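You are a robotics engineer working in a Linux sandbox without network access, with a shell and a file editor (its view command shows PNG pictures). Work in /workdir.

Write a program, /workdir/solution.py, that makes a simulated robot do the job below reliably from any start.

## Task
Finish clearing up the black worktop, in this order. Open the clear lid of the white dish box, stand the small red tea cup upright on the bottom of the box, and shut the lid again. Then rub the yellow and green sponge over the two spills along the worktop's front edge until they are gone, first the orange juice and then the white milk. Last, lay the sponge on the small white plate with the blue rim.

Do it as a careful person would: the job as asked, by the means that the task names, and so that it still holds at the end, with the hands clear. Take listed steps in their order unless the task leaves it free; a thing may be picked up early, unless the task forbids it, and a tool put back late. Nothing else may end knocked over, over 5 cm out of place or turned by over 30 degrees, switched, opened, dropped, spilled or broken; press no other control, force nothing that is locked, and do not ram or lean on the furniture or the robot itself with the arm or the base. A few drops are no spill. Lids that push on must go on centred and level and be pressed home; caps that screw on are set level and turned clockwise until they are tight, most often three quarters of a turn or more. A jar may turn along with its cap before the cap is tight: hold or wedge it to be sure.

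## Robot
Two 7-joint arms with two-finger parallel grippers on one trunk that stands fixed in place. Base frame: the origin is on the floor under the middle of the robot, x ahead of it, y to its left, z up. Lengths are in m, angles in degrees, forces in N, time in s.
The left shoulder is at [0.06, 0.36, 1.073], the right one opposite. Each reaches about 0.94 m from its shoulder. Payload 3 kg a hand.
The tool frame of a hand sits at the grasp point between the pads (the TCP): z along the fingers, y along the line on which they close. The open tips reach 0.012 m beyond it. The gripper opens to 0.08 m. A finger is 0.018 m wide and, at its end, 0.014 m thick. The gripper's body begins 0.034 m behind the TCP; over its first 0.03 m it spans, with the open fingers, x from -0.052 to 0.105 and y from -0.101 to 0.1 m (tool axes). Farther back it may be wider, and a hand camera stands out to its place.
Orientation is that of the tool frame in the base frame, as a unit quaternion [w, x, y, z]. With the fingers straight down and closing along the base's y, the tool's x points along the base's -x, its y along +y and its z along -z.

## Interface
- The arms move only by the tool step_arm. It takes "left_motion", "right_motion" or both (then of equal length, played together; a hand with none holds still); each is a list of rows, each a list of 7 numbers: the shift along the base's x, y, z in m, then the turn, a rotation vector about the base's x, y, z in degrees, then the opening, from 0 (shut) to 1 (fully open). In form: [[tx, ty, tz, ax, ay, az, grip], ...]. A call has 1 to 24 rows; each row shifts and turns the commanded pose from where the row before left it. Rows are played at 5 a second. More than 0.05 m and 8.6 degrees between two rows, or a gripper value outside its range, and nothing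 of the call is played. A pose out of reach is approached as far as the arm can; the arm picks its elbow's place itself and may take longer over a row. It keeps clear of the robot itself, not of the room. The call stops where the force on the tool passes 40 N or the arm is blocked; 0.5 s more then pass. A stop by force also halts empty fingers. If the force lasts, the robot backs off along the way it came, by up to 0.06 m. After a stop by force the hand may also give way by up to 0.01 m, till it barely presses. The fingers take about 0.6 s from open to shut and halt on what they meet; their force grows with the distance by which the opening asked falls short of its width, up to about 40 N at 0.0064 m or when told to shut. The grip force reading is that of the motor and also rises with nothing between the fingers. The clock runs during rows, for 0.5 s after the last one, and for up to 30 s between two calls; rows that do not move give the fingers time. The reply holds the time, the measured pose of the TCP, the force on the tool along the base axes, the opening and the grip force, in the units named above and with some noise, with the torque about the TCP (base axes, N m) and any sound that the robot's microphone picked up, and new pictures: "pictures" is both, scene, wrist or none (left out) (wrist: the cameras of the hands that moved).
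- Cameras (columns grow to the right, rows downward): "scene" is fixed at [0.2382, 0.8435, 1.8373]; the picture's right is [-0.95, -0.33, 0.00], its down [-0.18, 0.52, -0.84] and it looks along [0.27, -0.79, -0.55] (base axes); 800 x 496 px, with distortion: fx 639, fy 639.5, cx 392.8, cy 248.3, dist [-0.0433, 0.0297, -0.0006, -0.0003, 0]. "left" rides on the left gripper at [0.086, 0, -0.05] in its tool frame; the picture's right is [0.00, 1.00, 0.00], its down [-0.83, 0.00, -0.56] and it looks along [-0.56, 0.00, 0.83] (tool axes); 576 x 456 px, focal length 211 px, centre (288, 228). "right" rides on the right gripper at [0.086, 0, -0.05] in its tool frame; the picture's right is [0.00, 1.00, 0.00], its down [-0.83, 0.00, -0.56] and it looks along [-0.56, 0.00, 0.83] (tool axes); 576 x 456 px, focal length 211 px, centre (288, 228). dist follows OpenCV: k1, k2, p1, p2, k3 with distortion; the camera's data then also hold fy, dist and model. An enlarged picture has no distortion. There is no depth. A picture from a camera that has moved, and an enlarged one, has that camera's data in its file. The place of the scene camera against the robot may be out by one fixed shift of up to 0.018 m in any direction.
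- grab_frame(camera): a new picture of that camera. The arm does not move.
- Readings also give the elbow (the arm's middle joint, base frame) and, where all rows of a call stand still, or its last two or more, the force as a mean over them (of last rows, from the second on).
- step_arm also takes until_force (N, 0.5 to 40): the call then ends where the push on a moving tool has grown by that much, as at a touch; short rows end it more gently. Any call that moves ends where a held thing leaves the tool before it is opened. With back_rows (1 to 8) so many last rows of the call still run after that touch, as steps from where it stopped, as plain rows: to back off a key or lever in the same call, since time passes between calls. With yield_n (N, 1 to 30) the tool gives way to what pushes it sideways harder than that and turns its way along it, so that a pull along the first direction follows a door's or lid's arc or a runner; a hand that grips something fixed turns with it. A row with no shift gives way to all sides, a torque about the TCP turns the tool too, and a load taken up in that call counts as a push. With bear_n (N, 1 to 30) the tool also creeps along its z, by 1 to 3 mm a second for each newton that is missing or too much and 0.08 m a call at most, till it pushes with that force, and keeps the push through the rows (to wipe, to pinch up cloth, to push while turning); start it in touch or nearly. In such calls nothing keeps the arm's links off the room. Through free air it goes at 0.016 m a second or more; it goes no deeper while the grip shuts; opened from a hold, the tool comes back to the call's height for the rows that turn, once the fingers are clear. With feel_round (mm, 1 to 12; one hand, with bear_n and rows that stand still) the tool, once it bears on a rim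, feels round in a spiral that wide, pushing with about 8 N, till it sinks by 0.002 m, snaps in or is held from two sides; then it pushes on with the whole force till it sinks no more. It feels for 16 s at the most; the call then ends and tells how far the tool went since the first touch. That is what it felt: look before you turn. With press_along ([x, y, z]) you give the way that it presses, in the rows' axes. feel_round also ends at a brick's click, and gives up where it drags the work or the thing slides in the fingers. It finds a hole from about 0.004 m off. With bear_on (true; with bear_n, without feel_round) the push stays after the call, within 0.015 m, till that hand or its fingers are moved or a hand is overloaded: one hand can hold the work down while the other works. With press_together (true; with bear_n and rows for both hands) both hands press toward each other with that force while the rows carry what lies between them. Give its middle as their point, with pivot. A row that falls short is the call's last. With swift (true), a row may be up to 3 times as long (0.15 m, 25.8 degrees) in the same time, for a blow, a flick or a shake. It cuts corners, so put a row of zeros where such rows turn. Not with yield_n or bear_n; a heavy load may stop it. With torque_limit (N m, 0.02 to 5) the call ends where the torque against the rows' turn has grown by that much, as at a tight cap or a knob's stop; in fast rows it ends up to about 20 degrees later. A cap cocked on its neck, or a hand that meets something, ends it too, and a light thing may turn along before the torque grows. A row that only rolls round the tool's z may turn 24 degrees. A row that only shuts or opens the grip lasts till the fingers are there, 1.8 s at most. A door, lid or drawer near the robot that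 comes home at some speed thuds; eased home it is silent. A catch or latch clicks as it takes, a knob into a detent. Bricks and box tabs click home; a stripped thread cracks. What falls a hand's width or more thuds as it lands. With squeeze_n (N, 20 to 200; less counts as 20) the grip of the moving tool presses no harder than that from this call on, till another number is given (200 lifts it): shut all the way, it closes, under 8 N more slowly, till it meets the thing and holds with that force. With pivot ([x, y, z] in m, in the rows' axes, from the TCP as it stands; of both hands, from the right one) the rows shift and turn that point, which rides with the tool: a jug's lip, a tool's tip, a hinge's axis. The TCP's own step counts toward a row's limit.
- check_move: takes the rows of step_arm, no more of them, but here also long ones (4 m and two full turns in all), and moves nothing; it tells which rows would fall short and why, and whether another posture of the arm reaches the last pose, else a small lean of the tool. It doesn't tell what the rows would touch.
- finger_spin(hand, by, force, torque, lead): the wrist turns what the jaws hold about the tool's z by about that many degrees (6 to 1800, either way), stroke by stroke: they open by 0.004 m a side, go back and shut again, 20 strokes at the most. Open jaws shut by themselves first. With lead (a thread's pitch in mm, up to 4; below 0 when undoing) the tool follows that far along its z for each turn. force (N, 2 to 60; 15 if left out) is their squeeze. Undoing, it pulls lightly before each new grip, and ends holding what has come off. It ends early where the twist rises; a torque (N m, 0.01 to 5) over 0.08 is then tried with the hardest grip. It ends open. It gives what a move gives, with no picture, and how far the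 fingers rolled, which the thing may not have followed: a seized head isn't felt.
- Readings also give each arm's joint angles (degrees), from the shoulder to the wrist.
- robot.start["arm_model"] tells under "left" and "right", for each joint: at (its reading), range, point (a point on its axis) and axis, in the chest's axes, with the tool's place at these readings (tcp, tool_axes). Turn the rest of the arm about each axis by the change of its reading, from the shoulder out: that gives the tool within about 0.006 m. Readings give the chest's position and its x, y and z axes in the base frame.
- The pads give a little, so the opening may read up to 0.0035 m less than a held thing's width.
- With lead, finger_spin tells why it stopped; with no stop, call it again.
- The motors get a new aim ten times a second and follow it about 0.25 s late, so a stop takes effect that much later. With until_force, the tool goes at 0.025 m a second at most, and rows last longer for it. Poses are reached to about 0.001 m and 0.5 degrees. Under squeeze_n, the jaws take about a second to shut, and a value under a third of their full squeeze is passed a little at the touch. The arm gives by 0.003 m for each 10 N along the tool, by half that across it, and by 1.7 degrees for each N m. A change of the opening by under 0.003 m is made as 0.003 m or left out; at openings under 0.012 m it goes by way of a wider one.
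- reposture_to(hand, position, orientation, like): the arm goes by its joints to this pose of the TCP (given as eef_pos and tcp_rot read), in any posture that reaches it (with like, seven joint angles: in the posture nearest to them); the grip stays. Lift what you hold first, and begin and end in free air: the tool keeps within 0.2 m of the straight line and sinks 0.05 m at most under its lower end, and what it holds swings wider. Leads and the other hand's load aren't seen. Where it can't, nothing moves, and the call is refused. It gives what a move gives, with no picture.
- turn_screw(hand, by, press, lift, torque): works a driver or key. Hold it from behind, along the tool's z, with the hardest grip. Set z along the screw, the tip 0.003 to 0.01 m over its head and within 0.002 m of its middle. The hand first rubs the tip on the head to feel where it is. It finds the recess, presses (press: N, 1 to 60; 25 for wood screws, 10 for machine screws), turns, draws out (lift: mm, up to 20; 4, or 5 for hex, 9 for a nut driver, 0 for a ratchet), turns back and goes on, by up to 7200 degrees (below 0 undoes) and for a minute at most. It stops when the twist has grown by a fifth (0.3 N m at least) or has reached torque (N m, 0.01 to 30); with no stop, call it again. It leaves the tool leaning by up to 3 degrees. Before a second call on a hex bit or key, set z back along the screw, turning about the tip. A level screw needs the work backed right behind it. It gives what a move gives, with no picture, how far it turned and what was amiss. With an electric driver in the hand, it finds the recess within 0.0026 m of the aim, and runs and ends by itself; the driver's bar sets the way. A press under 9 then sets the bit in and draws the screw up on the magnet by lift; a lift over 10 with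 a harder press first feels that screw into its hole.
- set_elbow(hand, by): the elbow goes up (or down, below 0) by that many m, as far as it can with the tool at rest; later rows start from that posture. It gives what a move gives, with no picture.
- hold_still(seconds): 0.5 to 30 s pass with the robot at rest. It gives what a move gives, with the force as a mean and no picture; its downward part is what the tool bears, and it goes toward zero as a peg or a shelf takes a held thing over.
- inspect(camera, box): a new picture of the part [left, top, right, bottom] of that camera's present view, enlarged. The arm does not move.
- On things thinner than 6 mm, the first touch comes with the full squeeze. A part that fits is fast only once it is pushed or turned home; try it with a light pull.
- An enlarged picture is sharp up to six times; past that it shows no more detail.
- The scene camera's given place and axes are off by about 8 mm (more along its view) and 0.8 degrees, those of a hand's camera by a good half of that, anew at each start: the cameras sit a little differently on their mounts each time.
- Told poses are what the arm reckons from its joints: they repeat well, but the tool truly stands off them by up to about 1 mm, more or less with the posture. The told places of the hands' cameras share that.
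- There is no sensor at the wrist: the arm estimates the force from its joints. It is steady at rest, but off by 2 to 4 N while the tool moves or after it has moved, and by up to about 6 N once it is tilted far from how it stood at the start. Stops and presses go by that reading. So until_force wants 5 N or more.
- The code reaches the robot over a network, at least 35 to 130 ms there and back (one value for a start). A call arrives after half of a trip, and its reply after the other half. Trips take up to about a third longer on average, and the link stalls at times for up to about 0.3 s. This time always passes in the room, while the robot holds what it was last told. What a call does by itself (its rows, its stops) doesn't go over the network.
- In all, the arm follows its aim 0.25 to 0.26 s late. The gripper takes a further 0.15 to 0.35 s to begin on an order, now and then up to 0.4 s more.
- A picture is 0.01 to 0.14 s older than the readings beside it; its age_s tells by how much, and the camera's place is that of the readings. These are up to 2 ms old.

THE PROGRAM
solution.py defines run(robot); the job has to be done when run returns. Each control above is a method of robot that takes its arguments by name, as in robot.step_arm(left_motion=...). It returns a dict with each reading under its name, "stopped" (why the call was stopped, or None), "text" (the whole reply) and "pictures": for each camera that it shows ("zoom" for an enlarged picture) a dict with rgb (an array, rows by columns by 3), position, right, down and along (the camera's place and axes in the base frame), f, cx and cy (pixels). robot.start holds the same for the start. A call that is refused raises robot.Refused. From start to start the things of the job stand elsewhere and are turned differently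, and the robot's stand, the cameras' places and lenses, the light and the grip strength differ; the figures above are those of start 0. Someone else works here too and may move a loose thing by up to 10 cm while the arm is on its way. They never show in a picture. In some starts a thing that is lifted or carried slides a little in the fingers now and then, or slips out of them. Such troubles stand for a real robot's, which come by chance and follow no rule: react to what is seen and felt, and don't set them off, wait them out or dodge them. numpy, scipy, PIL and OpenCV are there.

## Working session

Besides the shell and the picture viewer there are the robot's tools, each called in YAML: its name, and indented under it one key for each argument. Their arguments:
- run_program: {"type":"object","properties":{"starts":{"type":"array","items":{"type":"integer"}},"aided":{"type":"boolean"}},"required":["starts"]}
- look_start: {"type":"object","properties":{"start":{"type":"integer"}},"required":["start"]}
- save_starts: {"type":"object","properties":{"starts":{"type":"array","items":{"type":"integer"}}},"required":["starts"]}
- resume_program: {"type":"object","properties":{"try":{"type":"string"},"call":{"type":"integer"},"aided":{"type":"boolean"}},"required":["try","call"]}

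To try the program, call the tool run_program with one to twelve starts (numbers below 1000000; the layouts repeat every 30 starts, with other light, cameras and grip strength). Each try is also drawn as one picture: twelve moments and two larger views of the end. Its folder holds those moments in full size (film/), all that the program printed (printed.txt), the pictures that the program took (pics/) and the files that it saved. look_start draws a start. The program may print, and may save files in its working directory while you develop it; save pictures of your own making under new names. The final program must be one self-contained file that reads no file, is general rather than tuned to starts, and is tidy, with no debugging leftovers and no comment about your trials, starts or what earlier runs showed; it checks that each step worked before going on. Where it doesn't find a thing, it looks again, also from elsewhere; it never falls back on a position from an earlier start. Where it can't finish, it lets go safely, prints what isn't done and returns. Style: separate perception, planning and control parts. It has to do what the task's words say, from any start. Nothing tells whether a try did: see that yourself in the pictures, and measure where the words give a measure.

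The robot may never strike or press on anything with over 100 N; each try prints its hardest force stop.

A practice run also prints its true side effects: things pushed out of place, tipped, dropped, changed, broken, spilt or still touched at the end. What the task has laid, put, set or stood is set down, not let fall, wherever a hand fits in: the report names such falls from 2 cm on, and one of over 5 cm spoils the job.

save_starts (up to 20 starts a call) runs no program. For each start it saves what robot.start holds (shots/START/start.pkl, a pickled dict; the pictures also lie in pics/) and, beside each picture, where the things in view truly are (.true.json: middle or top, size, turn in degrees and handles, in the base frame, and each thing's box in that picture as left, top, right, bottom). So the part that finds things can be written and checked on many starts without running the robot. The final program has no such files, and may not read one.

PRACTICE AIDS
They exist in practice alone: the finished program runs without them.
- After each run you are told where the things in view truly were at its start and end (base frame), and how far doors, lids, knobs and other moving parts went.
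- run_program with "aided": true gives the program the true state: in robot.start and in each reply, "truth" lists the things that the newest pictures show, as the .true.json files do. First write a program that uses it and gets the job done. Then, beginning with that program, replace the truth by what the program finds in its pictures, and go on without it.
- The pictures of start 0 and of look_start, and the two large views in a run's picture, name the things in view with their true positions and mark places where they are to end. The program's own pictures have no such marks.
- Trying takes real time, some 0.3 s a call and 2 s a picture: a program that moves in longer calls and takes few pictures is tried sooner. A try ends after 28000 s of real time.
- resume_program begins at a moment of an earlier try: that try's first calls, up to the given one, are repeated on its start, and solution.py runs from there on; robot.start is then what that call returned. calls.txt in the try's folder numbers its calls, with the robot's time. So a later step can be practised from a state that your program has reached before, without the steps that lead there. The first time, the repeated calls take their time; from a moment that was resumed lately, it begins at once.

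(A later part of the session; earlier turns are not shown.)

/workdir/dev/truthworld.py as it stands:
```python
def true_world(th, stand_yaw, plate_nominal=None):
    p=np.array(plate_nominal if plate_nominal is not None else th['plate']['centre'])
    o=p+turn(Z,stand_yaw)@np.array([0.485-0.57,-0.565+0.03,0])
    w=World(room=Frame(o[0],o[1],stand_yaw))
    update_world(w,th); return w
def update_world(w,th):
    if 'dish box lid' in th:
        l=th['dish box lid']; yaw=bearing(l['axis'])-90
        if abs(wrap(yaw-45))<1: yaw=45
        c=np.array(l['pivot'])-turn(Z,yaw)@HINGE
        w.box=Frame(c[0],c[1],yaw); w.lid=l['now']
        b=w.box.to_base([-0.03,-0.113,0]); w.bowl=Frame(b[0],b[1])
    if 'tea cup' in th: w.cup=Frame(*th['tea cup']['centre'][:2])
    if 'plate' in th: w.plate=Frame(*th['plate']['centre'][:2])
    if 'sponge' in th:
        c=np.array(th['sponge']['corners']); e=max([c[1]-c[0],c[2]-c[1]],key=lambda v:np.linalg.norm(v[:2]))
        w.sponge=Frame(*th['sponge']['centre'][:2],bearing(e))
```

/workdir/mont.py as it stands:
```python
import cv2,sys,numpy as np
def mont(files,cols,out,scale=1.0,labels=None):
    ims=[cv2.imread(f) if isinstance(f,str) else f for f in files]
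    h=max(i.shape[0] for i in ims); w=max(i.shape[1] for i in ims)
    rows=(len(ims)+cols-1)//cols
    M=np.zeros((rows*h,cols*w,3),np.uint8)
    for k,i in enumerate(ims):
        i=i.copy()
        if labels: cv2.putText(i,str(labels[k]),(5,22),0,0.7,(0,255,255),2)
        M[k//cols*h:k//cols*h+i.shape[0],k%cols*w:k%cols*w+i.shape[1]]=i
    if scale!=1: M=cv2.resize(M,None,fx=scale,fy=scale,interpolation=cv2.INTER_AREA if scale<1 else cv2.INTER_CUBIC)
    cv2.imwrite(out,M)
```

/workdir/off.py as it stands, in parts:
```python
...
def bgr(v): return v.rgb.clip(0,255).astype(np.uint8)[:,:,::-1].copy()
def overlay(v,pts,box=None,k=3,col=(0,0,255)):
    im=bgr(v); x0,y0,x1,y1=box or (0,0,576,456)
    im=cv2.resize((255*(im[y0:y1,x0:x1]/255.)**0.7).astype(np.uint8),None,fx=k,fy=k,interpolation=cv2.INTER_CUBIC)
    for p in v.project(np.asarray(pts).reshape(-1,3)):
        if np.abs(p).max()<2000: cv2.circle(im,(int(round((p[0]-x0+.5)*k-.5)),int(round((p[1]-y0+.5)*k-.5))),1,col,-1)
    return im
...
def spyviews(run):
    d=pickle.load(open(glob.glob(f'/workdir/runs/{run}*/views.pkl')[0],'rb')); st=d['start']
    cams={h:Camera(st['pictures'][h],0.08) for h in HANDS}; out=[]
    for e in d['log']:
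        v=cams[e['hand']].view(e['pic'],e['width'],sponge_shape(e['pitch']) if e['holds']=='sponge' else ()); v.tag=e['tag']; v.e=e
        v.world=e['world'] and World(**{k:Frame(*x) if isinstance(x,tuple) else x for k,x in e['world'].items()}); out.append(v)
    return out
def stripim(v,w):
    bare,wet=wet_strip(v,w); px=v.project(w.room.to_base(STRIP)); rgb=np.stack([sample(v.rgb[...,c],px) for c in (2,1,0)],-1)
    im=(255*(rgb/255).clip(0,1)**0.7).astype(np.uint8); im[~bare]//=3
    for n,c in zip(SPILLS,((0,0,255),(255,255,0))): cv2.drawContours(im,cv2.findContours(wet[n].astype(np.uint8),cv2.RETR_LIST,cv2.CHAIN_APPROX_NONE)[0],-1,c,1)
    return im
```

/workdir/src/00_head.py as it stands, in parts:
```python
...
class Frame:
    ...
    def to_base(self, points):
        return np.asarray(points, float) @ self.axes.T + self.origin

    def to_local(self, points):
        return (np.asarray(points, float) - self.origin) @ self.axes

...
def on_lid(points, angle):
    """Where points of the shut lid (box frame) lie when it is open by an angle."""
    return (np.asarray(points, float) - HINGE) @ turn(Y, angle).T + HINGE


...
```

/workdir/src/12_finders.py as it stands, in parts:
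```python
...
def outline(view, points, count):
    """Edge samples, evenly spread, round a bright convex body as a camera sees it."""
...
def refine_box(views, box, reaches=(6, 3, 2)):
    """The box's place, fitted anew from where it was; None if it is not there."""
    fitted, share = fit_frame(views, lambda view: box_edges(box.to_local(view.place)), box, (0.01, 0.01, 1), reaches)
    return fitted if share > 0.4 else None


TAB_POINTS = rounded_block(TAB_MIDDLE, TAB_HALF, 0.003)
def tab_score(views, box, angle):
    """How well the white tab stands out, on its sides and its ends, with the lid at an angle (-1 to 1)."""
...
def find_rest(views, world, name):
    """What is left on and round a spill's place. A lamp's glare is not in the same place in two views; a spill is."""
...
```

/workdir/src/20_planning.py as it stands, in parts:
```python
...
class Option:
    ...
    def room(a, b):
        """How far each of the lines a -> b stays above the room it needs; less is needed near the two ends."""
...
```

run_program:
  starts: [103,110,111,112,113,114,116,117,118,119]

```text
start 103: the program ran to its end; ended at 321 s after 179 calls; force stops 1, the hardest at 40 N; side effects: none; picture: runs/026_start103/film.png
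truly, at the start (base frame, m): dish box lid middle [0.637, -0.285, 1.081], turned to -0.0 degrees (shut 0.0, open 80.0); tea cup middle [0.414, -0.251, 0.842], turned 98.0 degrees; dish box top [0.64, -0.285, 0.825], turned -90.0 degrees; sponge middle [0.599, 0.04, 0.836]; plate middle [0.42, 0.02, 0.831], turned -90.0 degrees; cooker hood fan switch middle [0.452, 0.195, 1.559], slid to -0.0 (shut 0.0, open 0.014); cooker hood light switch middle [0.452, 0.235, 1.559], slid to -0.0 (shut 0.0, open 0.014)
truly, at the end (base frame, m): dish box lid middle [0.657, -0.291, 1.081], turned to -0.0 degrees (shut 0.0, open 80.0); tea cup middle [0.68, -0.252, 0.847], turned 37.0 degrees; dish box top [0.66, -0.291, 0.825], turned -91.0 degrees; sponge middle [0.421, 0.02, 0.844]; plate middle [0.42, 0.02, 0.831], turned -90.0 degrees
truly, parts that move: dish box lid turns from 0 (shut) to 80 (open) degrees: -0 at the start, -0 to 76.3 on the way, -0 at the end; cooker hood fan switch slides from 0 (shut) to 14 (open) mm: -0 at the start, -0 to -0 on the way, -0 at the end; cooker hood light switch slides from 0 (shut) to 14 (open) mm: -0 at the start, -0 to -0 on the way, -0 at the end; dish cupboard door turns from 0 (shut) to 88 (open) degrees: 0 at the start, 0 to 0 on the way, 0 at the end; bowl cupboard door turns from 0 (shut) to 92 (open) degrees: 0 at the start, 0 to 0 on the way, 0 at the end; gas hob right knob turns from 0 (shut) to 160 (open) degrees: 0 at the start, 0 to 0 on the way, 0 at the end
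103.1 STOP step_arm stopped in row 7 (right hand): the force on the tool passed its limit at 40 N (the readings are from after the
103.1 retry: the right hand did not arrive: stopped in row 7 (right hand): the force on the t
185.3 STOP step_arm stopped in row 2 (right hand): the arm was blocked (arm near the robot's body); the commanded pose is now the 
185.3 retry: the right hand did not arrive: stopped in row 2 (right hand): the arm was blocke
202.0 STOP step_arm stopped in row 2 (right hand): the arm was blocked (arm near the robot's body); the commanded pose is now the 
202.0 retry: the right hand did not arrive: stopped in row 2 (right hand): the arm was blocke
done, cpu 34

start 110: the program ran to its end; ended at 296 s after 155 calls; force stops 0; side effects: none; picture: runs/026_start110/film.png
truly, at the start (base frame, m): dish box lid middle [0.737, -0.285, 1.081], turned to -0.0 degrees (shut 0.0, open 80.0); tea cup middle [0.475, -0.477, 0.842], turned 178.0 degrees; dish box top [0.74, -0.285, 0.825], turned -90.0 degrees; sponge middle [0.675, 0.053, 0.836]; plate middle [0.52, 0.02, 0.831], turned -90.0 degrees
truly, at the end (base frame, m): dish box lid middle [0.74, -0.285, 1.081], turned to -0.0 degrees (shut 0.0, open 80.0); tea cup middle [0.76, -0.243, 0.847], turned 113.0 degrees; dish box top [0.743, -0.285, 0.825], turned -90.0 degrees; sponge middle [0.52, 0.02, 0.844]; plate middle [0.52, 0.02, 0.831], turned -90.0 degrees
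truly, parts that move: dish box lid turns from 0 (shut) to 80 (open) degrees: -0 at the start, -0 to 76.3 on the way, -0 at the end; dish cupboard door turns from 0 (shut) to 88 (open) degrees: 0 at the start, 0 to 0 on the way, 0 at the end; gas hob right knob turns from 0 (shut) to 160 (open) degrees: 0 at the start, 0 to 0 on the way, 0 at the end; bowl cupboard door turns from 0 (shut) to 92 (open) degrees: 0 at the start, 0 to 0 on the way, 0 at the end
57.9 retry: the cup has moved
done, cpu 33

start 111: the program ran to its end; ended at 289 s after 159 calls; force stops 0; side effects: sponge is still touched; picture: runs/026_start111/film.png
truly, at the start (base frame, m): dish box lid middle [0.758, 0.355, 1.081], turned to -0.0 degrees (shut 0.0, open 80.0); tea cup middle [0.701, 0.035, 0.842], turned -134.0 degrees; dish box top [0.76, 0.357, 0.825], turned -45.0 degrees; sponge middle [0.528, 0.556, 0.836]; plate middle [0.389, 0.417, 0.831], turned -45.0 degrees; cooker hood fan switch middle [0.288, 0.564, 1.559], slid to -0.0 (shut 0.0, open 0.014); cooker hood light switch middle [0.26, 0.592, 1.559], slid to -0.0 (shut 0.0, open 0.014)
truly, at the end (base frame, m): dish box lid middle [0.76, 0.357, 1.081], turned to -0.0 degrees (shut 0.0, open 80.0); tea cup middle [0.75, 0.398, 0.847], turned 167.0 degrees; dish box top [0.762, 0.359, 0.825], turned -45.0 degrees; sponge middle [0.487, 0.302, 1.114]; plate middle [0.389, 0.417, 0.831], turned -45.0 degrees; dish box middle [0.762, 0.359, 0.904], turned -45.0 degrees; noodle bowl middle [0.82, 0.258, 0.864], turned -45.0 degrees; sink tap spout middle [0.556, -0.869, 1.097], turned to 0.0 degrees (shut -5.0, open 90.0)
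truly, parts that move: dish box lid turns from 0 (shut) to 80 (open) degrees: -0 at the start, -0 to 76.4 on the way, -0 at the end; cooker hood fan switch slides from 0 (shut) to 14 (open) mm: -0 at the start, -0 to -0 on the way, -0 at the end; cooker hood light switch slides from 0 (shut) to 14 (open) mm: -0 at the start, -0 to -0 on the way, -0 at the end; sink tap spout turns from -5 (shut) to 90 (open) degrees: 0 at the start, 0 to 0 on the way, 0 at the end; dish cupboard door turns from 0 (shut) to 88 (open) degrees: 0 at the start, 0 to 0 on the way, 0 at the end; cup cupboard door turns from 0 (shut) to 92 (open) degrees: 0 at the start, 0 to 0 on the way, 0 at the end; gas hob right knob turns from 0 (shut) to 160 (open) degrees: 0 at the start, 0 to 0 on the way, 0 at the end; bowl cupboard door turns from 0 (shut) to 92 (open) degrees: 0 at the start, 0 to 0 on the way, 0 at the end
254.0 retry: the left arm has no way to wipe up the white milk
260.4 retry: the left arm has no way to wipe up the white milk
266.9 retry: the left arm has no way to wipe up the white milk
273.1 retry: the left arm has no way to wipe up the white milk
279.7 retry: the left arm has no way to wipe up the white milk
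286.2 retry: the left arm has no way to wipe up the white milk
FAILED wipe up the white milk the left arm has no way to wipe up the white milk

start 112: the program ran to its end; ended at 273 s after 152 calls; force stops 1, the hardest at 40 N; side effects: none; picture: runs/026_start112/film.png
truly, at the start (base frame, m): dish box lid middle [0.637, -0.285, 1.081], turned to -0.0 degrees (shut 0.0, open 80.0); tea cup middle [0.399, -0.463, 0.842], turned 33.0 degrees; dish box top [0.64, -0.285, 0.825], turned -90.0 degrees; sponge middle [0.666, 0.044, 0.836]; plate middle [0.42, 0.02, 0.831], turned -90.0 degrees; cooker hood fan switch middle [0.452, 0.195, 1.559], slid to -0.0 (shut 0.0, open 0.014); cooker hood light switch middle [0.452, 0.235, 1.559], slid to -0.0 (shut 0.0, open 0.014)
truly, at the end (base frame, m): dish box lid middle [0.652, -0.293, 1.081], turned to -0.0 degrees (shut 0.0, open 80.0); tea cup middle [0.676, -0.251, 0.847], turned -71.0 degrees; dish box top [0.655, -0.293, 0.825], turned -90.0 degrees; sponge middle [0.421, 0.021, 0.844]; plate middle [0.42, 0.02, 0.831], turned -90.0 degrees
truly, parts that move: dish box lid turns from 0 (shut) to 80 (open) degrees: -0 at the start, -0 to 76.3 on the way, -0 at the end; cooker hood fan switch slides from 0 (shut) to 14 (open) mm: -0 at the start, -0 to -0 on the way, -0 at the end; cooker hood light switch slides from 0 (shut) to 14 (open) mm: -0 at the start, -0 to -0 on the way, -0 at the end; dish cupboard door turns from 0 (shut) to 88 (open) degrees: 0 at the start, 0 to 0 on the way, 0 at the end; gas hob right knob turns from 0 (shut) to 160 (open) degrees: 0 at the start, 0 to 0 on the way, 0 at the end; bowl cupboard door turns from 0 (shut) to 92 (open) degrees: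 0 at the start, 0 to 0 on the way, 0 at the end
103.7 STOP step_arm stopped in row 7 (right hand): the force on the tool passed its limit at 40 N (the readings are from after the
103.7 retry: the right hand did not arrive: stopped in row 7 (right hand): the force on the t
165.7 STOP step_arm stopped in row 3 (right hand): the arm was blocked (arm near the robot's body); the commanded pose is now the 
165.7 retry: the right hand did not arrive: stopped in row 3 (right hand): the arm was blocke
done, cpu 27

start 113: the program ran to its end; ended at 266 s after 139 calls; force stops 0; side effects: none; picture: runs/026_start113/film.png
truly, at the start (base frame, m): dish box lid middle [0.737, -0.335, 1.081], turned to -0.0 degrees (shut 0.0, open 80.0); tea cup middle [0.518, -0.278, 0.842], turned -9.0 degrees; dish box top [0.74, -0.335, 0.825], turned -90.0 degrees; sponge middle [0.797, -0.032, 0.836]; plate middle [0.52, -0.03, 0.831], turned -90.0 degrees; cooker hood fan switch middle [0.552, 0.145, 1.559], slid to -0.0 (shut 0.0, open 0.014); cooker hood light switch middle [0.552, 0.185, 1.559], slid to -0.0 (shut 0.0, open 0.014)
truly, at the end (base frame, m): dish box lid middle [0.737, -0.335, 1.081], turned to -0.0 degrees (shut 0.0, open 80.0); tea cup middle [0.739, -0.3, 0.847], turned -95.0 degrees; dish box top [0.74, -0.335, 0.825], turned -90.0 degrees; sponge middle [0.52, -0.03, 0.844]; plate middle [0.52, -0.03, 0.831], turned -90.0 degrees
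truly, parts that move: dish box lid turns from 0 (shut) to 80 (open) degrees: -0 at the start, -0 to 76 on the way, -0 at the end; cooker hood fan switch slides from 0 (shut) to 14 (open) mm: -0 at the start, -0 to -0 on the way, -0 at the end; cooker hood light switch slides from 0 (shut) to 14 (open) mm: -0 at the start, -0 to -0 on the way, -0 at the end; dish cupboard door turns from 0 (shut) to 88 (open) degrees: 0 at the start, 0 to 0 on the way, 0 at the end; bowl cupboard door turns from 0 (shut) to 92 (open) degrees: 0 at the start, 0 to 0 on the way, 0 at the end; gas hob right knob turns from 0 (shut) to 160 (open) degrees: 0 at the start, 0 to 0 on the way, 0 at the end
done, cpu 30

start 114: the program ran to its end; ended at 282 s after 148 calls; force stops 0; side effects: none; picture: runs/026_start114/film.png
truly, at the start (base frame, m): dish box lid middle [0.737, -0.285, 1.081], turned to -0.0 degrees (shut 0.0, open 80.0); tea cup middle [0.468, -0.247, 0.842], turned -77.0 degrees; dish box top [0.74, -0.285, 0.825], turned -90.0 degrees; sponge middle [0.747, 0.043, 0.836]; plate middle [0.52, 0.02, 0.831], turned -90.0 degrees; cooker hood fan switch middle [0.552, 0.195, 1.559], slid to -0.0 (shut 0.0, open 0.014); cooker hood light switch middle [0.552, 0.235, 1.559], slid to -0.0 (shut 0.0, open 0.014)
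truly, at the end (base frame, m): dish box lid middle [0.741, -0.284, 1.081], turned to -0.0 degrees (shut 0.0, open 80.0); tea cup middle [0.768, -0.238, 0.847], turned -141.0 degrees; dish box top [0.744, -0.284, 0.825], turned -90.0 degrees; sponge middle [0.521, 0.02, 0.844]; plate middle [0.52, 0.02, 0.831], turned -90.0 degrees
truly, parts that move: dish box lid turns from 0 (shut) to 80 (open) degrees: -0 at the start, -0 to 76.2 on the way, -0 at the end; cooker hood fan switch slides from 0 (shut) to 14 (open) mm: -0 at the start, -0 to -0 on the way, -0 at the end; cooker hood light switch slides from 0 (shut) to 14 (open) mm: -0 at the start, -0 to -0 on the way, -0 at the end; dish cupboard door turns from 0 (shut) to 88 (open) degrees: 0 at the start, 0 to 0 on the way, 0 at the end; bowl cupboard door turns from 0 (shut) to 92 (open) degrees: 0 at the start, 0 to 0 on the way, 0 at the end; gas hob right knob turns from 0 (shut) to 160 (open) degrees: 0 at the start, 0 to 0 on the way, 0 at the end; cooker hood grease filter turns from 0 (shut) to 80 (open) degrees: 0 at the start, 0 to 0 on the way, 0 at the end
done, cpu 32

start 116: the program ran to its end; ended at 127 s after 78 calls; force stops 0; side effects: none; picture: runs/026_start116/film.png
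truly, at the start (base frame, m): dish box lid middle [0.687, -0.285, 1.081], turned to -0.0 degrees (shut 0.0, open 80.0); tea cup middle [0.449, -0.24, 0.842], turned -90.0 degrees; dish box top [0.69, -0.285, 0.825], turned -90.0 degrees; sponge middle [0.775, 0.048, 0.836]; plate middle [0.47, 0.02, 0.831], turned -90.0 degrees; cooker hood fan switch middle [0.502, 0.195, 1.559], slid to -0.0 (shut 0.0, open 0.014); cooker hood light switch middle [0.502, 0.235, 1.559], slid to -0.0 (shut 0.0, open 0.014)
truly, at the end (base frame, m): dish box lid middle [0.896, -0.286, 1.16], turned to 76.2 degrees (shut 0.0, open 80.0); tea cup middle [0.449, -0.24, 0.842], turned -90.0 degrees; dish box top [0.693, -0.285, 0.825], turned -90.0 degrees; sponge middle [0.775, 0.048, 0.836]; plate middle [0.47, 0.02, 0.831], turned -90.0 degrees; dish box middle [0.693, -0.285, 0.904], turned -90.0 degrees; noodle bowl middle [0.662, -0.398, 0.864], turned -90.0 degrees
truly, parts that move: dish box lid turns from 0 (shut) to 80 (open) degrees: -0 at the start, -0 to 76.2 on the way, 76.2 at the end; cooker hood fan switch slides from 0 (shut) to 14 (open) mm: -0 at the start, -0 to -0 on the way, -0 at the end; cooker hood light switch slides from 0 (shut) to 14 (open) mm: -0 at the start, -0 to -0 on the way, -0 at the end; dish cupboard door turns from 0 (shut) to 88 (open) degrees: 0 at the start, 0 to 0 on the way, 0 at the end
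45.0 retry: the lid did not stay open
58.1 retry: the lid's tab is not where it was
73.7 retry: the lid's tab is not where it was
92.2 retry: the lid's tab is not where it was
111.2 retry: the lid's tab is not where it was
127.0 retry: the lid's tab is not where it was
FAILED open the lid the lid's tab is not where it was

start 117: the program ran to its end; ended at 283 s after 151 calls; force stops 0; side effects: none; picture: runs/026_start117/film.png
truly, at the start (base frame, m): dish box lid middle [0.737, -0.285, 1.081], turned to -0.0 degrees (shut 0.0, open 80.0); tea cup middle [0.515, -0.241, 0.842], turned 34.0 degrees; dish box top [0.74, -0.285, 0.825], turned -90.0 degrees; sponge middle [0.763, 0.042, 0.836]; plate middle [0.503, 0.038, 0.832], turned 177.0 degrees; cooker hood fan switch middle [0.552, 0.195, 1.559], slid to -0.0 (shut 0.0, open 0.014); cooker hood light switch middle [0.552, 0.235, 1.559], slid to -0.0 (shut 0.0, open 0.014)
truly, at the end (base frame, m): dish box lid middle [0.741, -0.285, 1.081], turned to -0.0 degrees (shut 0.0, open 80.0); tea cup middle [0.765, -0.244, 0.847], turned -50.0 degrees; dish box top [0.744, -0.285, 0.825], turned -90.0 degrees; sponge middle [0.504, 0.04, 0.844]; plate middle [0.503, 0.038, 0.832], turned 177.0 degrees
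truly, parts that move: dish box lid turns from 0 (shut) to 80 (open) degrees: -0 at the start, -0 to 76.3 on the way, -0 at the end; cooker hood fan switch slides from 0 (shut) to 14 (open) mm: -0 at the start, -0 to -0 on the way, -0 at the end; cooker hood light switch slides from 0 (shut) to 14 (open) mm: -0 at the start, -0 to -0 on the way, -0 at the end; dish cupboard door turns from 0 (shut) to 88 (open) degrees: 0 at the start, 0 to 0 on the way, 0 at the end; bowl cupboard door turns from 0 (shut) to 92 (open) degrees: 0 at the start, 0 to 0 on the way, 0 at the end; gas hob right knob turns from 0 (shut) to 160 (open) degrees: 0 at the start, 0 to 0 on the way, 0 at the end; cup cupboard door turns from 0 (shut) to 92 (open) degrees: 0 at the start, 0 to 0 on the way, 0 at the end; gas hob left knob turns from 0 (shut) to 160 (open) degrees: 0 at the start, 0 to 0 on the way, 0 at the end
done, cpu 33

start 118: the program ran to its end; ended at 290 s after 150 calls; force stops 0; side effects: none; picture: runs/026_start118/film.png
truly, at the start (base frame, m): dish box lid middle [0.737, -0.285, 1.081], turned to -0.0 degrees (shut 0.0, open 80.0); tea cup middle [0.479, -0.459, 0.842], turned -113.0 degrees; dish box top [0.74, -0.285, 0.825], turned -90.0 degrees; sponge middle [0.791, 0.036, 0.836]; plate middle [0.52, 0.02, 0.831], turned -90.0 degrees; cooker hood fan switch middle [0.552, 0.195, 1.559], slid to -0.0 (shut 0.0, open 0.014); cooker hood light switch middle [0.552, 0.235, 1.559], slid to -0.0 (shut 0.0, open 0.014)
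truly, at the end (base frame, m): dish box lid middle [0.742, -0.285, 1.081], turned to -0.0 degrees (shut 0.0, open 80.0); tea cup middle [0.769, -0.247, 0.847], turned 171.0 degrees; dish box top [0.745, -0.285, 0.825], turned -91.0 degrees; sponge middle [0.521, 0.019, 0.844]; plate middle [0.52, 0.02, 0.831], turned -90.0 degrees
truly, parts that move: dish box lid turns from 0 (shut) to 80 (open) degrees: -0 at the start, -0 to 76.1 on the way, -0 at the end; cooker hood fan switch slides from 0 (shut) to 14 (open) mm: -0 at the start, -0 to -0 on the way, -0 at the end; cooker hood light switch slides from 0 (shut) to 14 (open) mm: -0 at the start, -0 to -0 on the way, -0 at the end; dish cupboard door turns from 0 (shut) to 88 (open) degrees: 0 at the start, 0 to 0 on the way, 0 at the end; gas hob right knob turns from 0 (shut) to 160 (open) degrees: 0 at the start, 0 to 0 on the way, 0 at the end; gas hob left knob turns from 0 (shut) to 160 (open) degrees: 0 at the start, 0 to 0 on the way, 0 at the end; cooker hood grease filter turns from 0 (shut) to 80 (open) degrees: 0 at the start, 0 to 0 on the way, 0 at the end; bowl cupboard door turns from 0 (shut) to 92 (open) degrees: 0 at the start, 0 to 0 on the way, 0 at the end
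done, cpu 31

start 119: the program ran to its end; ended at 274 s after 151 calls; force stops 0; side effects: none; picture: runs/026_start119/film.png
truly, at the start (base frame, m): dish box lid middle [0.737, -0.285, 1.081], turned to -0.0 degrees (shut 0.0, open 80.0); tea cup middle [0.499, -0.24, 0.842], turned -90.0 degrees; dish box top [0.74, -0.285, 0.825], turned -90.0 degrees; sponge middle [0.736, 0.03, 0.836]; plate middle [0.52, 0.02, 0.831], turned -90.0 degrees; cooker hood fan switch middle [0.552, 0.195, 1.559], slid to -0.0 (shut 0.0, open 0.014); cooker hood light switch middle [0.552, 0.235, 1.559], slid to -0.0 (shut 0.0, open 0.014)
truly, at the end (base frame, m): dish box lid middle [0.739, -0.285, 1.081], turned to -0.0 degrees (shut 0.0, open 80.0); tea cup middle [0.761, -0.248, 0.847], turned -165.0 degrees; dish box top [0.742, -0.285, 0.825], turned -90.0 degrees; sponge middle [0.522, 0.02, 0.844]; plate middle [0.52, 0.02, 0.831], turned -90.0 degrees
truly, parts that move: dish box lid turns from 0 (shut) to 80 (open) degrees: -0 at the start, -0 to 76.1 on the way, -0 at the end; cooker hood fan switch slides from 0 (shut) to 14 (open) mm: -0 at the start, -0 to -0 on the way, -0 at the end; cooker hood light switch slides from 0 (shut) to 14 (open) mm: -0 at the start, -0 to -0 on the way, -0 at the end; dish cupboard door turns from 0 (shut) to 88 (open) degrees: 0 at the start, 0 to 0 on the way, 0 at the end; bowl cupboard door turns from 0 (shut) to 92 (open) degrees: 0 at the start, 0 to 0 on the way, 0 at the end; gas hob right knob turns from 0 (shut) to 160 (open) degrees: 0 at the start, 0 to 0 on the way, 0 at the end; cooker hood grease filter turns from 0 (shut) to 80 (open) degrees: 0 at the start, 0 to 0 on the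 way, 0 at the end; saucer cupboard door turns from 0 (shut) to 88 (open) degrees: 0 at the start, 0 to 0 on the way, 0 at the end
done, cpu 27
```

```bash
cd /workdir; echo 103; grep -n -B12 -A6 "40 N" runs/026_start103/log.txt | cut -c1-210 | head -32; echo 110; grep -n -B12 -A8 RETRY runs/026_start110/log.txt | cut -c1-210
```

```text
103
76-       refine_box Frame(x=0.6416713322910121, y=-0.2860733617310318, yaw=-0.505008594496357)
77-       fit_tab (Frame(x=0.6416713251548074, y=-0.2860733409231838, yaw=-0.505008594496357), 77.713591684147, 1.0)
78-       find_lid 77.713591684147
79-52 83.5 step_arm right {} [0.3488, -0.2846, 1.305] F [-0.3, 0.9, -1.1] w 0.0 0.1 q [36.8, -54.2, -9.2, 131.8, -15.6, 88.1, 29.6]  {}
80-53 88.8 reposture_to right {} [0.5566, -0.2803, 1.3257] F [0.2, -0.4, -0.2] w 0.0 0.1 q [42.6, -30.8, -25.0, 119.8, -20.7, 56.7, 27.6]  {}
81-54 90.2 reposture_to right {} [0.7144, -0.2867, 1.3443] F [-1.6, -0.4, -0.6] w 0.0 0.1 q [50.3, -8.6, -41.5, 108.0, -28.0, 25.6, 26.8]  {}
82-55 91.0 step_arm right {} [0.7142, -0.2864, 1.3445] F [-1.8, 0.3, -0.1] w 0.0 0.0 q [50.2, -8.6, -41.4, 108.1, -28.2, 25.5, 27.1]  {}
83-   view 10 swing_lid<shut_lid
84-       fit_tab (Frame(x=0.6467891139255919, y=-0.28477841640419177, yaw=-0.505008594496357), 75.32639431310317, 1.0)
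85-57 92.5 step_arm right {} [0.7649, -0.2863, 1.3099] F [-1.3, -1.1, -0.4] w 0.0 0.1 q [49.4, 3.8, -44.6, 103.3, -10.2, 19.4, 15.3]  {}
86-58 97.8 step_arm right {} [0.5419, -0.2837, 1.1827] F [2.2, 0.1, 0.6] w 0.0 0.0 q [36.5, -34.0, -24.8, 146.2, -61.5, 31.2, 63.7]  {}
87-59 101.0 step_arm right {} [0.4811, -0.2829, 1.0574] F [-0.6, -1.9, 1.2] w 0.0 0.1 q [28.9, -32.5, -20.5, 160.5, -75.2, 25.8, 84.5]  {}
88:60 103.1 step_arm right {} [0.4753, -0.2829, 1.0277] F [-0.6, -0.1, 1.2] w 0.0 0.0 q [28.7, -29.2, -21.2, 161.5, -80.6, 24.3, 91.3] stopped in row 7 (right hand): the force on the tool passed its limit at 40
89:RETRY the right hand did not arrive: stopped in row 7 (right hand): the force on the tool passed its limit at 40 N (the readings are from after the stop); the commanded pose is now the measured one
90-61 104.7 step_arm right {} [0.4751, -0.2831, 1.0278] F [-1.8, -0.6, -0.2] w 0.0796 0.0 q [28.7, -29.3, -21.2, 161.5, -80.6, 24.2, 91.2]  {}
91-62 106.3 reposture_to right {} [0.4823, -0.3144, 1.1918] F [-0.3, -0.3, -2.4] w 0.0796 0.3 q [31.4, -41.1, -13.9, 146.7, -47.6, 54.9, 60.2]  {}
92-63 107.9 reposture_to right {} [0.353, -0.2833, 1.305] F [0.7, 1.4, 0.1] w 0.0796 0.2 q [38.5, -53.8, -10.2, 131.5, -16.7, 87.8, 30.1]  {}
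93-64 108.6 step_arm right {} [0.3531, -0.2829, 1.305] F [0.8, 1.4, 0.5] w 0.0796 0.1 q [38.5, -53.6, -10.1, 131.4, -16.6, 88.0, 30.3]  {}
94-   view 11 survey<shut_lid
95-       refine_box Frame(x=0.6589971342759403, y=-0.2908994181394554, yaw=-1.0725968079159673)
110
44-26 50.5 step_arm right {} [0.6976, -0.2811, 1.1069] F [-1.7, 0.1, 1.0] w 0.0797 0.1 q [8.0, 23.0, -1.7, 79.9, 1.8, 87.2, 6.0]  {}
45-   view 3 look<take_cup
46-       find_bowl Frame(x=0.7130948014523992, y=-0.39406451626073613, yaw=0.21567598866128487)
47-28 52.5 reposture_to right {} [0.6132, -0.3998, 1.0669] F [-0.2, 0.0, 0.2] w 0.0797 0.1 q [2.3, 7.2, -5.9, 108.3, -1.6, 74.4, -2.3]  {}
48-29 54.3 reposture_to right {} [0.485, -0.4728, 1.0061] F [0.4, 0.0, 0.2] w 0.0797 0.0 q [-2.9, -8.6, -10.8, 136.7, -4.7, 61.6, -11.1]  {}
49-30 55.1 step_arm right {} [0.485, -0.4727, 1.0062] F [0.3, 0.0, 0.2] w 0.0797 0.2 q [-2.9, -8.6, -10.8, 136.7, -4.8, 61.6, -11.1]  {}
50-   view 4 look<seek
51-       find_cup Sighting(place=Frame(x=0.47552511388199925, y=-0.47661101054515315, yaw=-1.3946479331561572), stance='upright', error=0.0001738793435431395)
52-32 57.1 reposture_to right {} [0.4701, -0.4771, 0.931] F [-0.7, -0.2, -0.6] w 0.0797 0.1 q [-3.4, -9.7, -13.5, 155.8, 0.1, 25.8, -17.2]  {}
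53-33 57.9 step_arm right {} [0.4703, -0.4769, 0.9305] F [-0.9, -0.1, -0.4] w 0.0797 0.0 q [-3.4, -9.6, -13.5, 155.8, 0.1, 25.8, -17.2]  {}
54-   view 5 confirm<take_cup
55-       find_cup Sighting(place=Frame(x=0.4847237090210208, y=-0.5534268701752779, yaw=-0.7609823238020356), stance='upright', error=0.0004709563008729152)
56:RETRY the cup has moved
57-35 59.1 step_arm right {} [0.4703, -0.4769, 0.9305] F [-0.9, -0.2, -0.5] w 0.0797 0.1 q [-3.4, -9.6, -13.5, 155.8, 0.1, 25.8, -17.2]  {}
58-36 61.3 reposture_to right {} [0.5814, -0.5323, 1.157] F [-1.8, -0.1, 0.0] w 0.0797 0.1 q [-5.9, -8.6, -10.0, 118.5, -9.2, 59.6, -3.5]  {}
59-37 63.9 reposture_to right {} [0.6976, -0.2812, 1.1066] F [-1.4, -0.6, 0.3] w 0.0797 0.1 q [5.8, 22.9, 1.2, 80.1, 0.5, 87.1, 6.7]  {}
60-38 65.4 step_arm right {} [0.6976, -0.2811, 1.1064] F [-1.4, -0.7, 0.3] w 0.0797 0.1 q [5.8, 23.0, 1.2, 80.1, 0.5, 87.1, 6.7]  {}
61-   view 6 look<take_cup
62-       find_bowl Frame(x=0.7130948014523992, y=-0.39406451626073613, yaw=0.21567598866128487)
63-40 68.0 reposture_to right {} [0.6255, -0.4425, 1.062] F [-1.4, 0.8, 0.1] w 0.0797 0.1 q [-3.1, 10.4, -4.5, 104.8, -2.5, 74.8, -6.7]  {}
64-41 69.5 reposture_to right {} [0.4945, -0.5526, 1.006] F [-1.5, 0.2, 1.2] w 0.0797 0.1 q [-10.9, -2.9, -11.6, 130.3, -4.9, 61.9, -20.2]  {}
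```

```bash
cd /workdir && echo 111; grep -n -m1 -B32 -A1 RETRY runs/026_start111/log.txt | cut -c1-190; echo 116; grep -n -m2 -B6 -A1 RETRY runs/026_start116/log.txt | cut -c1-190
```

```text
111
158-112 191.1 step_arm left {} [0.6199, 0.1932, 0.8404] F [-1.1, 1.8, 1.9] w 0.0372 7.6 q [20.6, 25.3, -3.1, 123.2, -25.2, 27.6, 84.9]  {}
159-113 192.5 step_arm left {} [0.6197, 0.1923, 0.9002] F [0.6, 1.5, -0.6] w 0.0372 7.6 q [19.9, 17.9, -1.6, 123.7, -22.2, 34.1, 81.3]  {}
160-114 208.1 hold_still right {} [0.2663, -0.5665, 1.2564] F [0.4, 0.0, -1.6] w 0.0801 0.1 q [-44.8, -50.1, -0.1, 135.0, -0.1, 89.9, -44.9]  {}
161-115 209.7 step_arm left {} [0.6454, 0.1438, 0.9944] F [0.1, 0.6, -0.2] w 0.0372 7.8 q [24.8, 14.7, -0.9, 113.1, -25.0, 47.8, 85.3]  {}
162-   view 19 look<spill_left
163-       find_plate None
164-117 212.2 step_arm left {} [0.6456, 0.1429, 1.121] F [0.6, 1.2, -1.2] w 0.0372 8.2 q [20.2, 9.9, 2.3, 99.3, -8.2, 68.0, 70.2]  {}
165-   view 20 look<spill_left
166-       find_plate Frame(x=0.3917755308587482, y=0.41403849606064175, yaw=44.86702852077847)
167-       find_rest 0
168-STEP wipe up the white milk
169-119 215.1 step_arm left {} [0.4866, 0.2999, 0.996] F [-1.2, 0.7, 1.0] w 0.0372 7.4 q [12.5, -18.0, -1.2, 153.3, -28.6, 36.8, 77.8]  {}
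170-   view 21 look<spill_left
171-       find_plate Frame(x=0.3931610705527201, y=0.41880057528291675, yaw=44.86702852077891)
172-121 217.0 step_arm left {} [0.4863, 0.2994, 1.1208] F [1.9, 1.5, 0.0] w 0.0372 8.1 q [17.2, -25.1, -6.1, 137.9, -10.0, 63.2, 60.7]  {}
173-   view 22 look<spill_left
174-       find_plate Frame(x=0.38996401551487453, y=0.41598736719365226, yaw=44.86702852077816)
175-       find_rest 2002
176-123 220.0 step_arm left {} [0.4467, 0.3149, 0.9013] F [0.7, 1.4, 0.3] w 0.0372 7.7 q [8.8, -10.2, -4.2, 163.5, -30.4, 17.3, 63.2]  {}
177-124 221.3 step_arm left {} [0.4462, 0.3158, 0.8563] F [0.6, 0.5, 0.6] w 0.0372 7.5 q [3.7, -0.2, -2.7, 161.4, -46.9, 9.9, 76.5]  {}
178-125 223.1 step_arm left {'until_force': 5} [0.4467, 0.3153, 0.8398] F [-0.1, 0.8, 1.9] w 0.0372 7.7 q [3.5, 3.9, -3.8, 159.5, -55.6, 8.1, 84.0] stopped in row 6 (left hand): the force on
179-126 228.5 step_arm left {} [0.5152, 0.275, 0.8399] F [2.4, 0.4, 2.3] w 0.0372 8.1 q [6.4, 11.4, 0.5, 148.0, -43.0, 12.2, 78.3]  {}
180-127 233.2 step_arm left {} [0.4877, 0.3328, 0.8398] F [-1.0, 2.5, 3.3] w 0.0372 8.0 q [3.4, 8.0, -5.1, 154.1, -46.8, 8.0, 74.2]  {}
181-128 234.6 step_arm left {} [0.488, 0.3328, 0.9006] F [0.4, 0.9, 0.1] w 0.0372 8.1 q [2.7, -4.2, -0.6, 157.2, -26.3, 16.6, 56.6]  {}
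182-129 250.2 hold_still right {} [0.2665, -0.5664, 1.2564] F [0.2, 0.8, 0.0] w 0.0801 0.0 q [-44.7, -50.1, -0.1, 135.0, -0.2, 89.9, -44.8]  {}
183-130 251.9 step_arm left {} [0.486, 0.3001, 0.9959] F [-0.1, 1.3, -1.0] w 0.0372 7.8 q [4.5, -18.4, 7.1, 153.7, -24.9, 35.7, 76.0]  {}
184-   view 23 look<spill_left
185-       find_plate Frame(x=0.3897454257408705, y=0.4157915397126197, yaw=44.86702852077854)
186-132 254.0 step_arm left {} [0.4862, 0.2996, 1.1207] F [-0.4, 0.7, 0.1] w 0.0372 8.1 q [9.9, -24.9, 0.5, 138.0, -7.1, 62.9, 57.8]  {}
187-   view 24 look<spill_left
188-       find_plate Frame(x=0.3902140148016626, y=0.41545039976498543, yaw=44.86702852077823)
189-       find_rest 13
190:RETRY the left arm has no way to wipe up the white milk
191-134 256.6 hold_still right {} [0.2665, -0.5663, 1.2565] F [-0.4, 0.2, 0.1] w 0.0801 0.1 q [-44.7, -50.1, -0.1, 135.0, -0.2, 89.9, -44.8]  {}
116
35-21 44.2 reposture_to right {} [0.3962, -0.2842, 1.3057] F [3.2, 1.0, 1.9] w 0.08 0.0 q [48.2, -49.2, -18.2, 127.5, -22.6, 86.5, 32.8]  {}
36-22 45.0 step_arm right {} [0.3967, -0.2842, 1.3057] F [3.3, 1.1, 1.6] w 0.08 0.1 q [48.2, -49.1, -18.3, 127.3, -22.5, 86.6, 32.8]  {}
37-   view 2 survey<open_lid
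38-       refine_box Frame(x=0.6897377698530578, y=-0.2840632567232632, yaw=0.06898223559400564)
39-       fit_tab (Frame(x=0.6897377671505449, y=-0.28406324415061934, yaw=0.06898223559400564), 28.58176764869569, 0.4666666666666667)
40-       find_lid 28.58176764869569
41:RETRY the lid did not stay open
42-24 46.1 step_arm right {} [0.3967, -0.2842, 1.3057] F [3.3, 1.3, 1.6] w 0.08 0.0 q [48.2, -49.1, -18.3, 127.3, -22.5, 86.6, 32.8]  {}
--
49-28 49.7 step_arm right {} [0.3961, -0.2844, 1.3056] F [1.4, -0.1, 0.5] w 0.0 16.4 q [48.1, -49.2, -18.3, 127.4, -22.5, 86.7, 32.8]  {}
50-29 55.5 reposture_to right {} [0.4725, -0.2507, 1.2503] F [1.8, 0.3, 2.3] w 0.0 16.3 q [23.3, -43.6, -4.6, 144.1, -19.4, 45.3, 28.6]  {}
51-30 57.3 reposture_to right {} [0.51, -0.2837, 1.1719] F [2.9, -0.5, 1.7] w 0.0 16.2 q [-1.3, -38.0, 9.1, 160.8, -15.9, 4.3, 23.8]  {}
52-31 58.1 step_arm right {} [0.51, -0.2836, 1.1722] F [2.8, -0.5, 1.6] w 0.0 16.4 q [-1.3, -38.0, 9.1, 160.7, -16.0, 4.4, 23.8]  {}
53-   view 4 swing_lid<open_lid
54-       fit_tab (Frame(x=0.6905132803146597, y=-0.2867296910470573, yaw=-0.001658522887721437), 26.43700971572744, 0.06666666666666667)
55:RETRY the lid's tab is not where it was
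56-33 59.8 step_arm right {} [0.5098, -0.2836, 1.1721] F [1.7, -1.0, 2.7] w 0.08 0.0 q [-1.5, -38.0, 9.2, 161.0, -16.0, 3.7, 24.0]  {}
```

```bash
cd /workdir && cat > t11.py <<'E'
from off import *
V=spyviews('026_start116'); v=V[2]; b=refine_box([v],v.world.box)
sc=np.array([tab_score([v],b,a) for a in np.arange(0,83.)]); print(sc.round(2))
P=np.concatenate([outline(v,b.to_base(on_lid(TAB_POINTS,a)),30)[:,0] for a in (28.6,76)])
a=overlay(v,P,k=2)
V=spyviews('026_start111'); w=V[24].world
print(w.room.to_local(find_rest([V[23],V[24]],w,'white milk')))
s=np.concatenate([stripim(V[i],w) for i in (22,23,24)],0); s=cv2.resize(s,None,fx=2,fy=2,interpolation=cv2.INTER_NEAREST)
r=np.concatenate([s,cv2.resize(bgr(V[23]),(s.shape[1],912-s.shape[0]))],0)
cv2.imwrite('v/a.png',np.concatenate([a,r],1))
E
python3 t11.py
```

```text
[ 0.18 -0.   -0.61 -0.59 -0.51  0.05  0.03 -0.02 -0.06 -0.08 -0.06 -0.04  0.04  0.09  0.14  0.1  -0.48 -0.6  -0.22 -0.02 -0.01 -0.05 -0.03  0.01  0.04  0.   -0.05  0.03  0.34  0.22 -0.54 -0.51  0.03
 -0.02 -0.17 -0.03 -0.03 -0.08  0.06 -0.12 -0.42 -0.47 -0.06 -0.05 -0.03  0.01  0.06 -0.01  0.07  0.06  0.   -0.01 -0.02 -0.01 -0.05 -0.03 -0.02 -0.05 -0.03 -0.04  0.01  0.04 -0.43  0.05  0.06  0.04
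  0.03  0.03  0.01 -0.08  0.07  0.07  0.    0.    0.    0.    0.    0.    0.    0.    0.    0.    0.  ]
[[0.098 0.44  0.82 ]
 [0.1   0.438 0.82 ]
 [0.1   0.44  0.82 ]
 [0.1   0.442 0.82 ]
 [0.102 0.436 0.82 ]
 [0.102 0.438 0.82 ]
 [0.102 0.44  0.82 ]
 [0.102 0.442 0.82 ]
 [0.104 0.436 0.82 ]
 [0.104 0.438 0.82 ]
 [0.104 0.44  0.82 ]
 [0.106 0.436 0.82 ]
 [0.106 0.438 0.82 ]]
```

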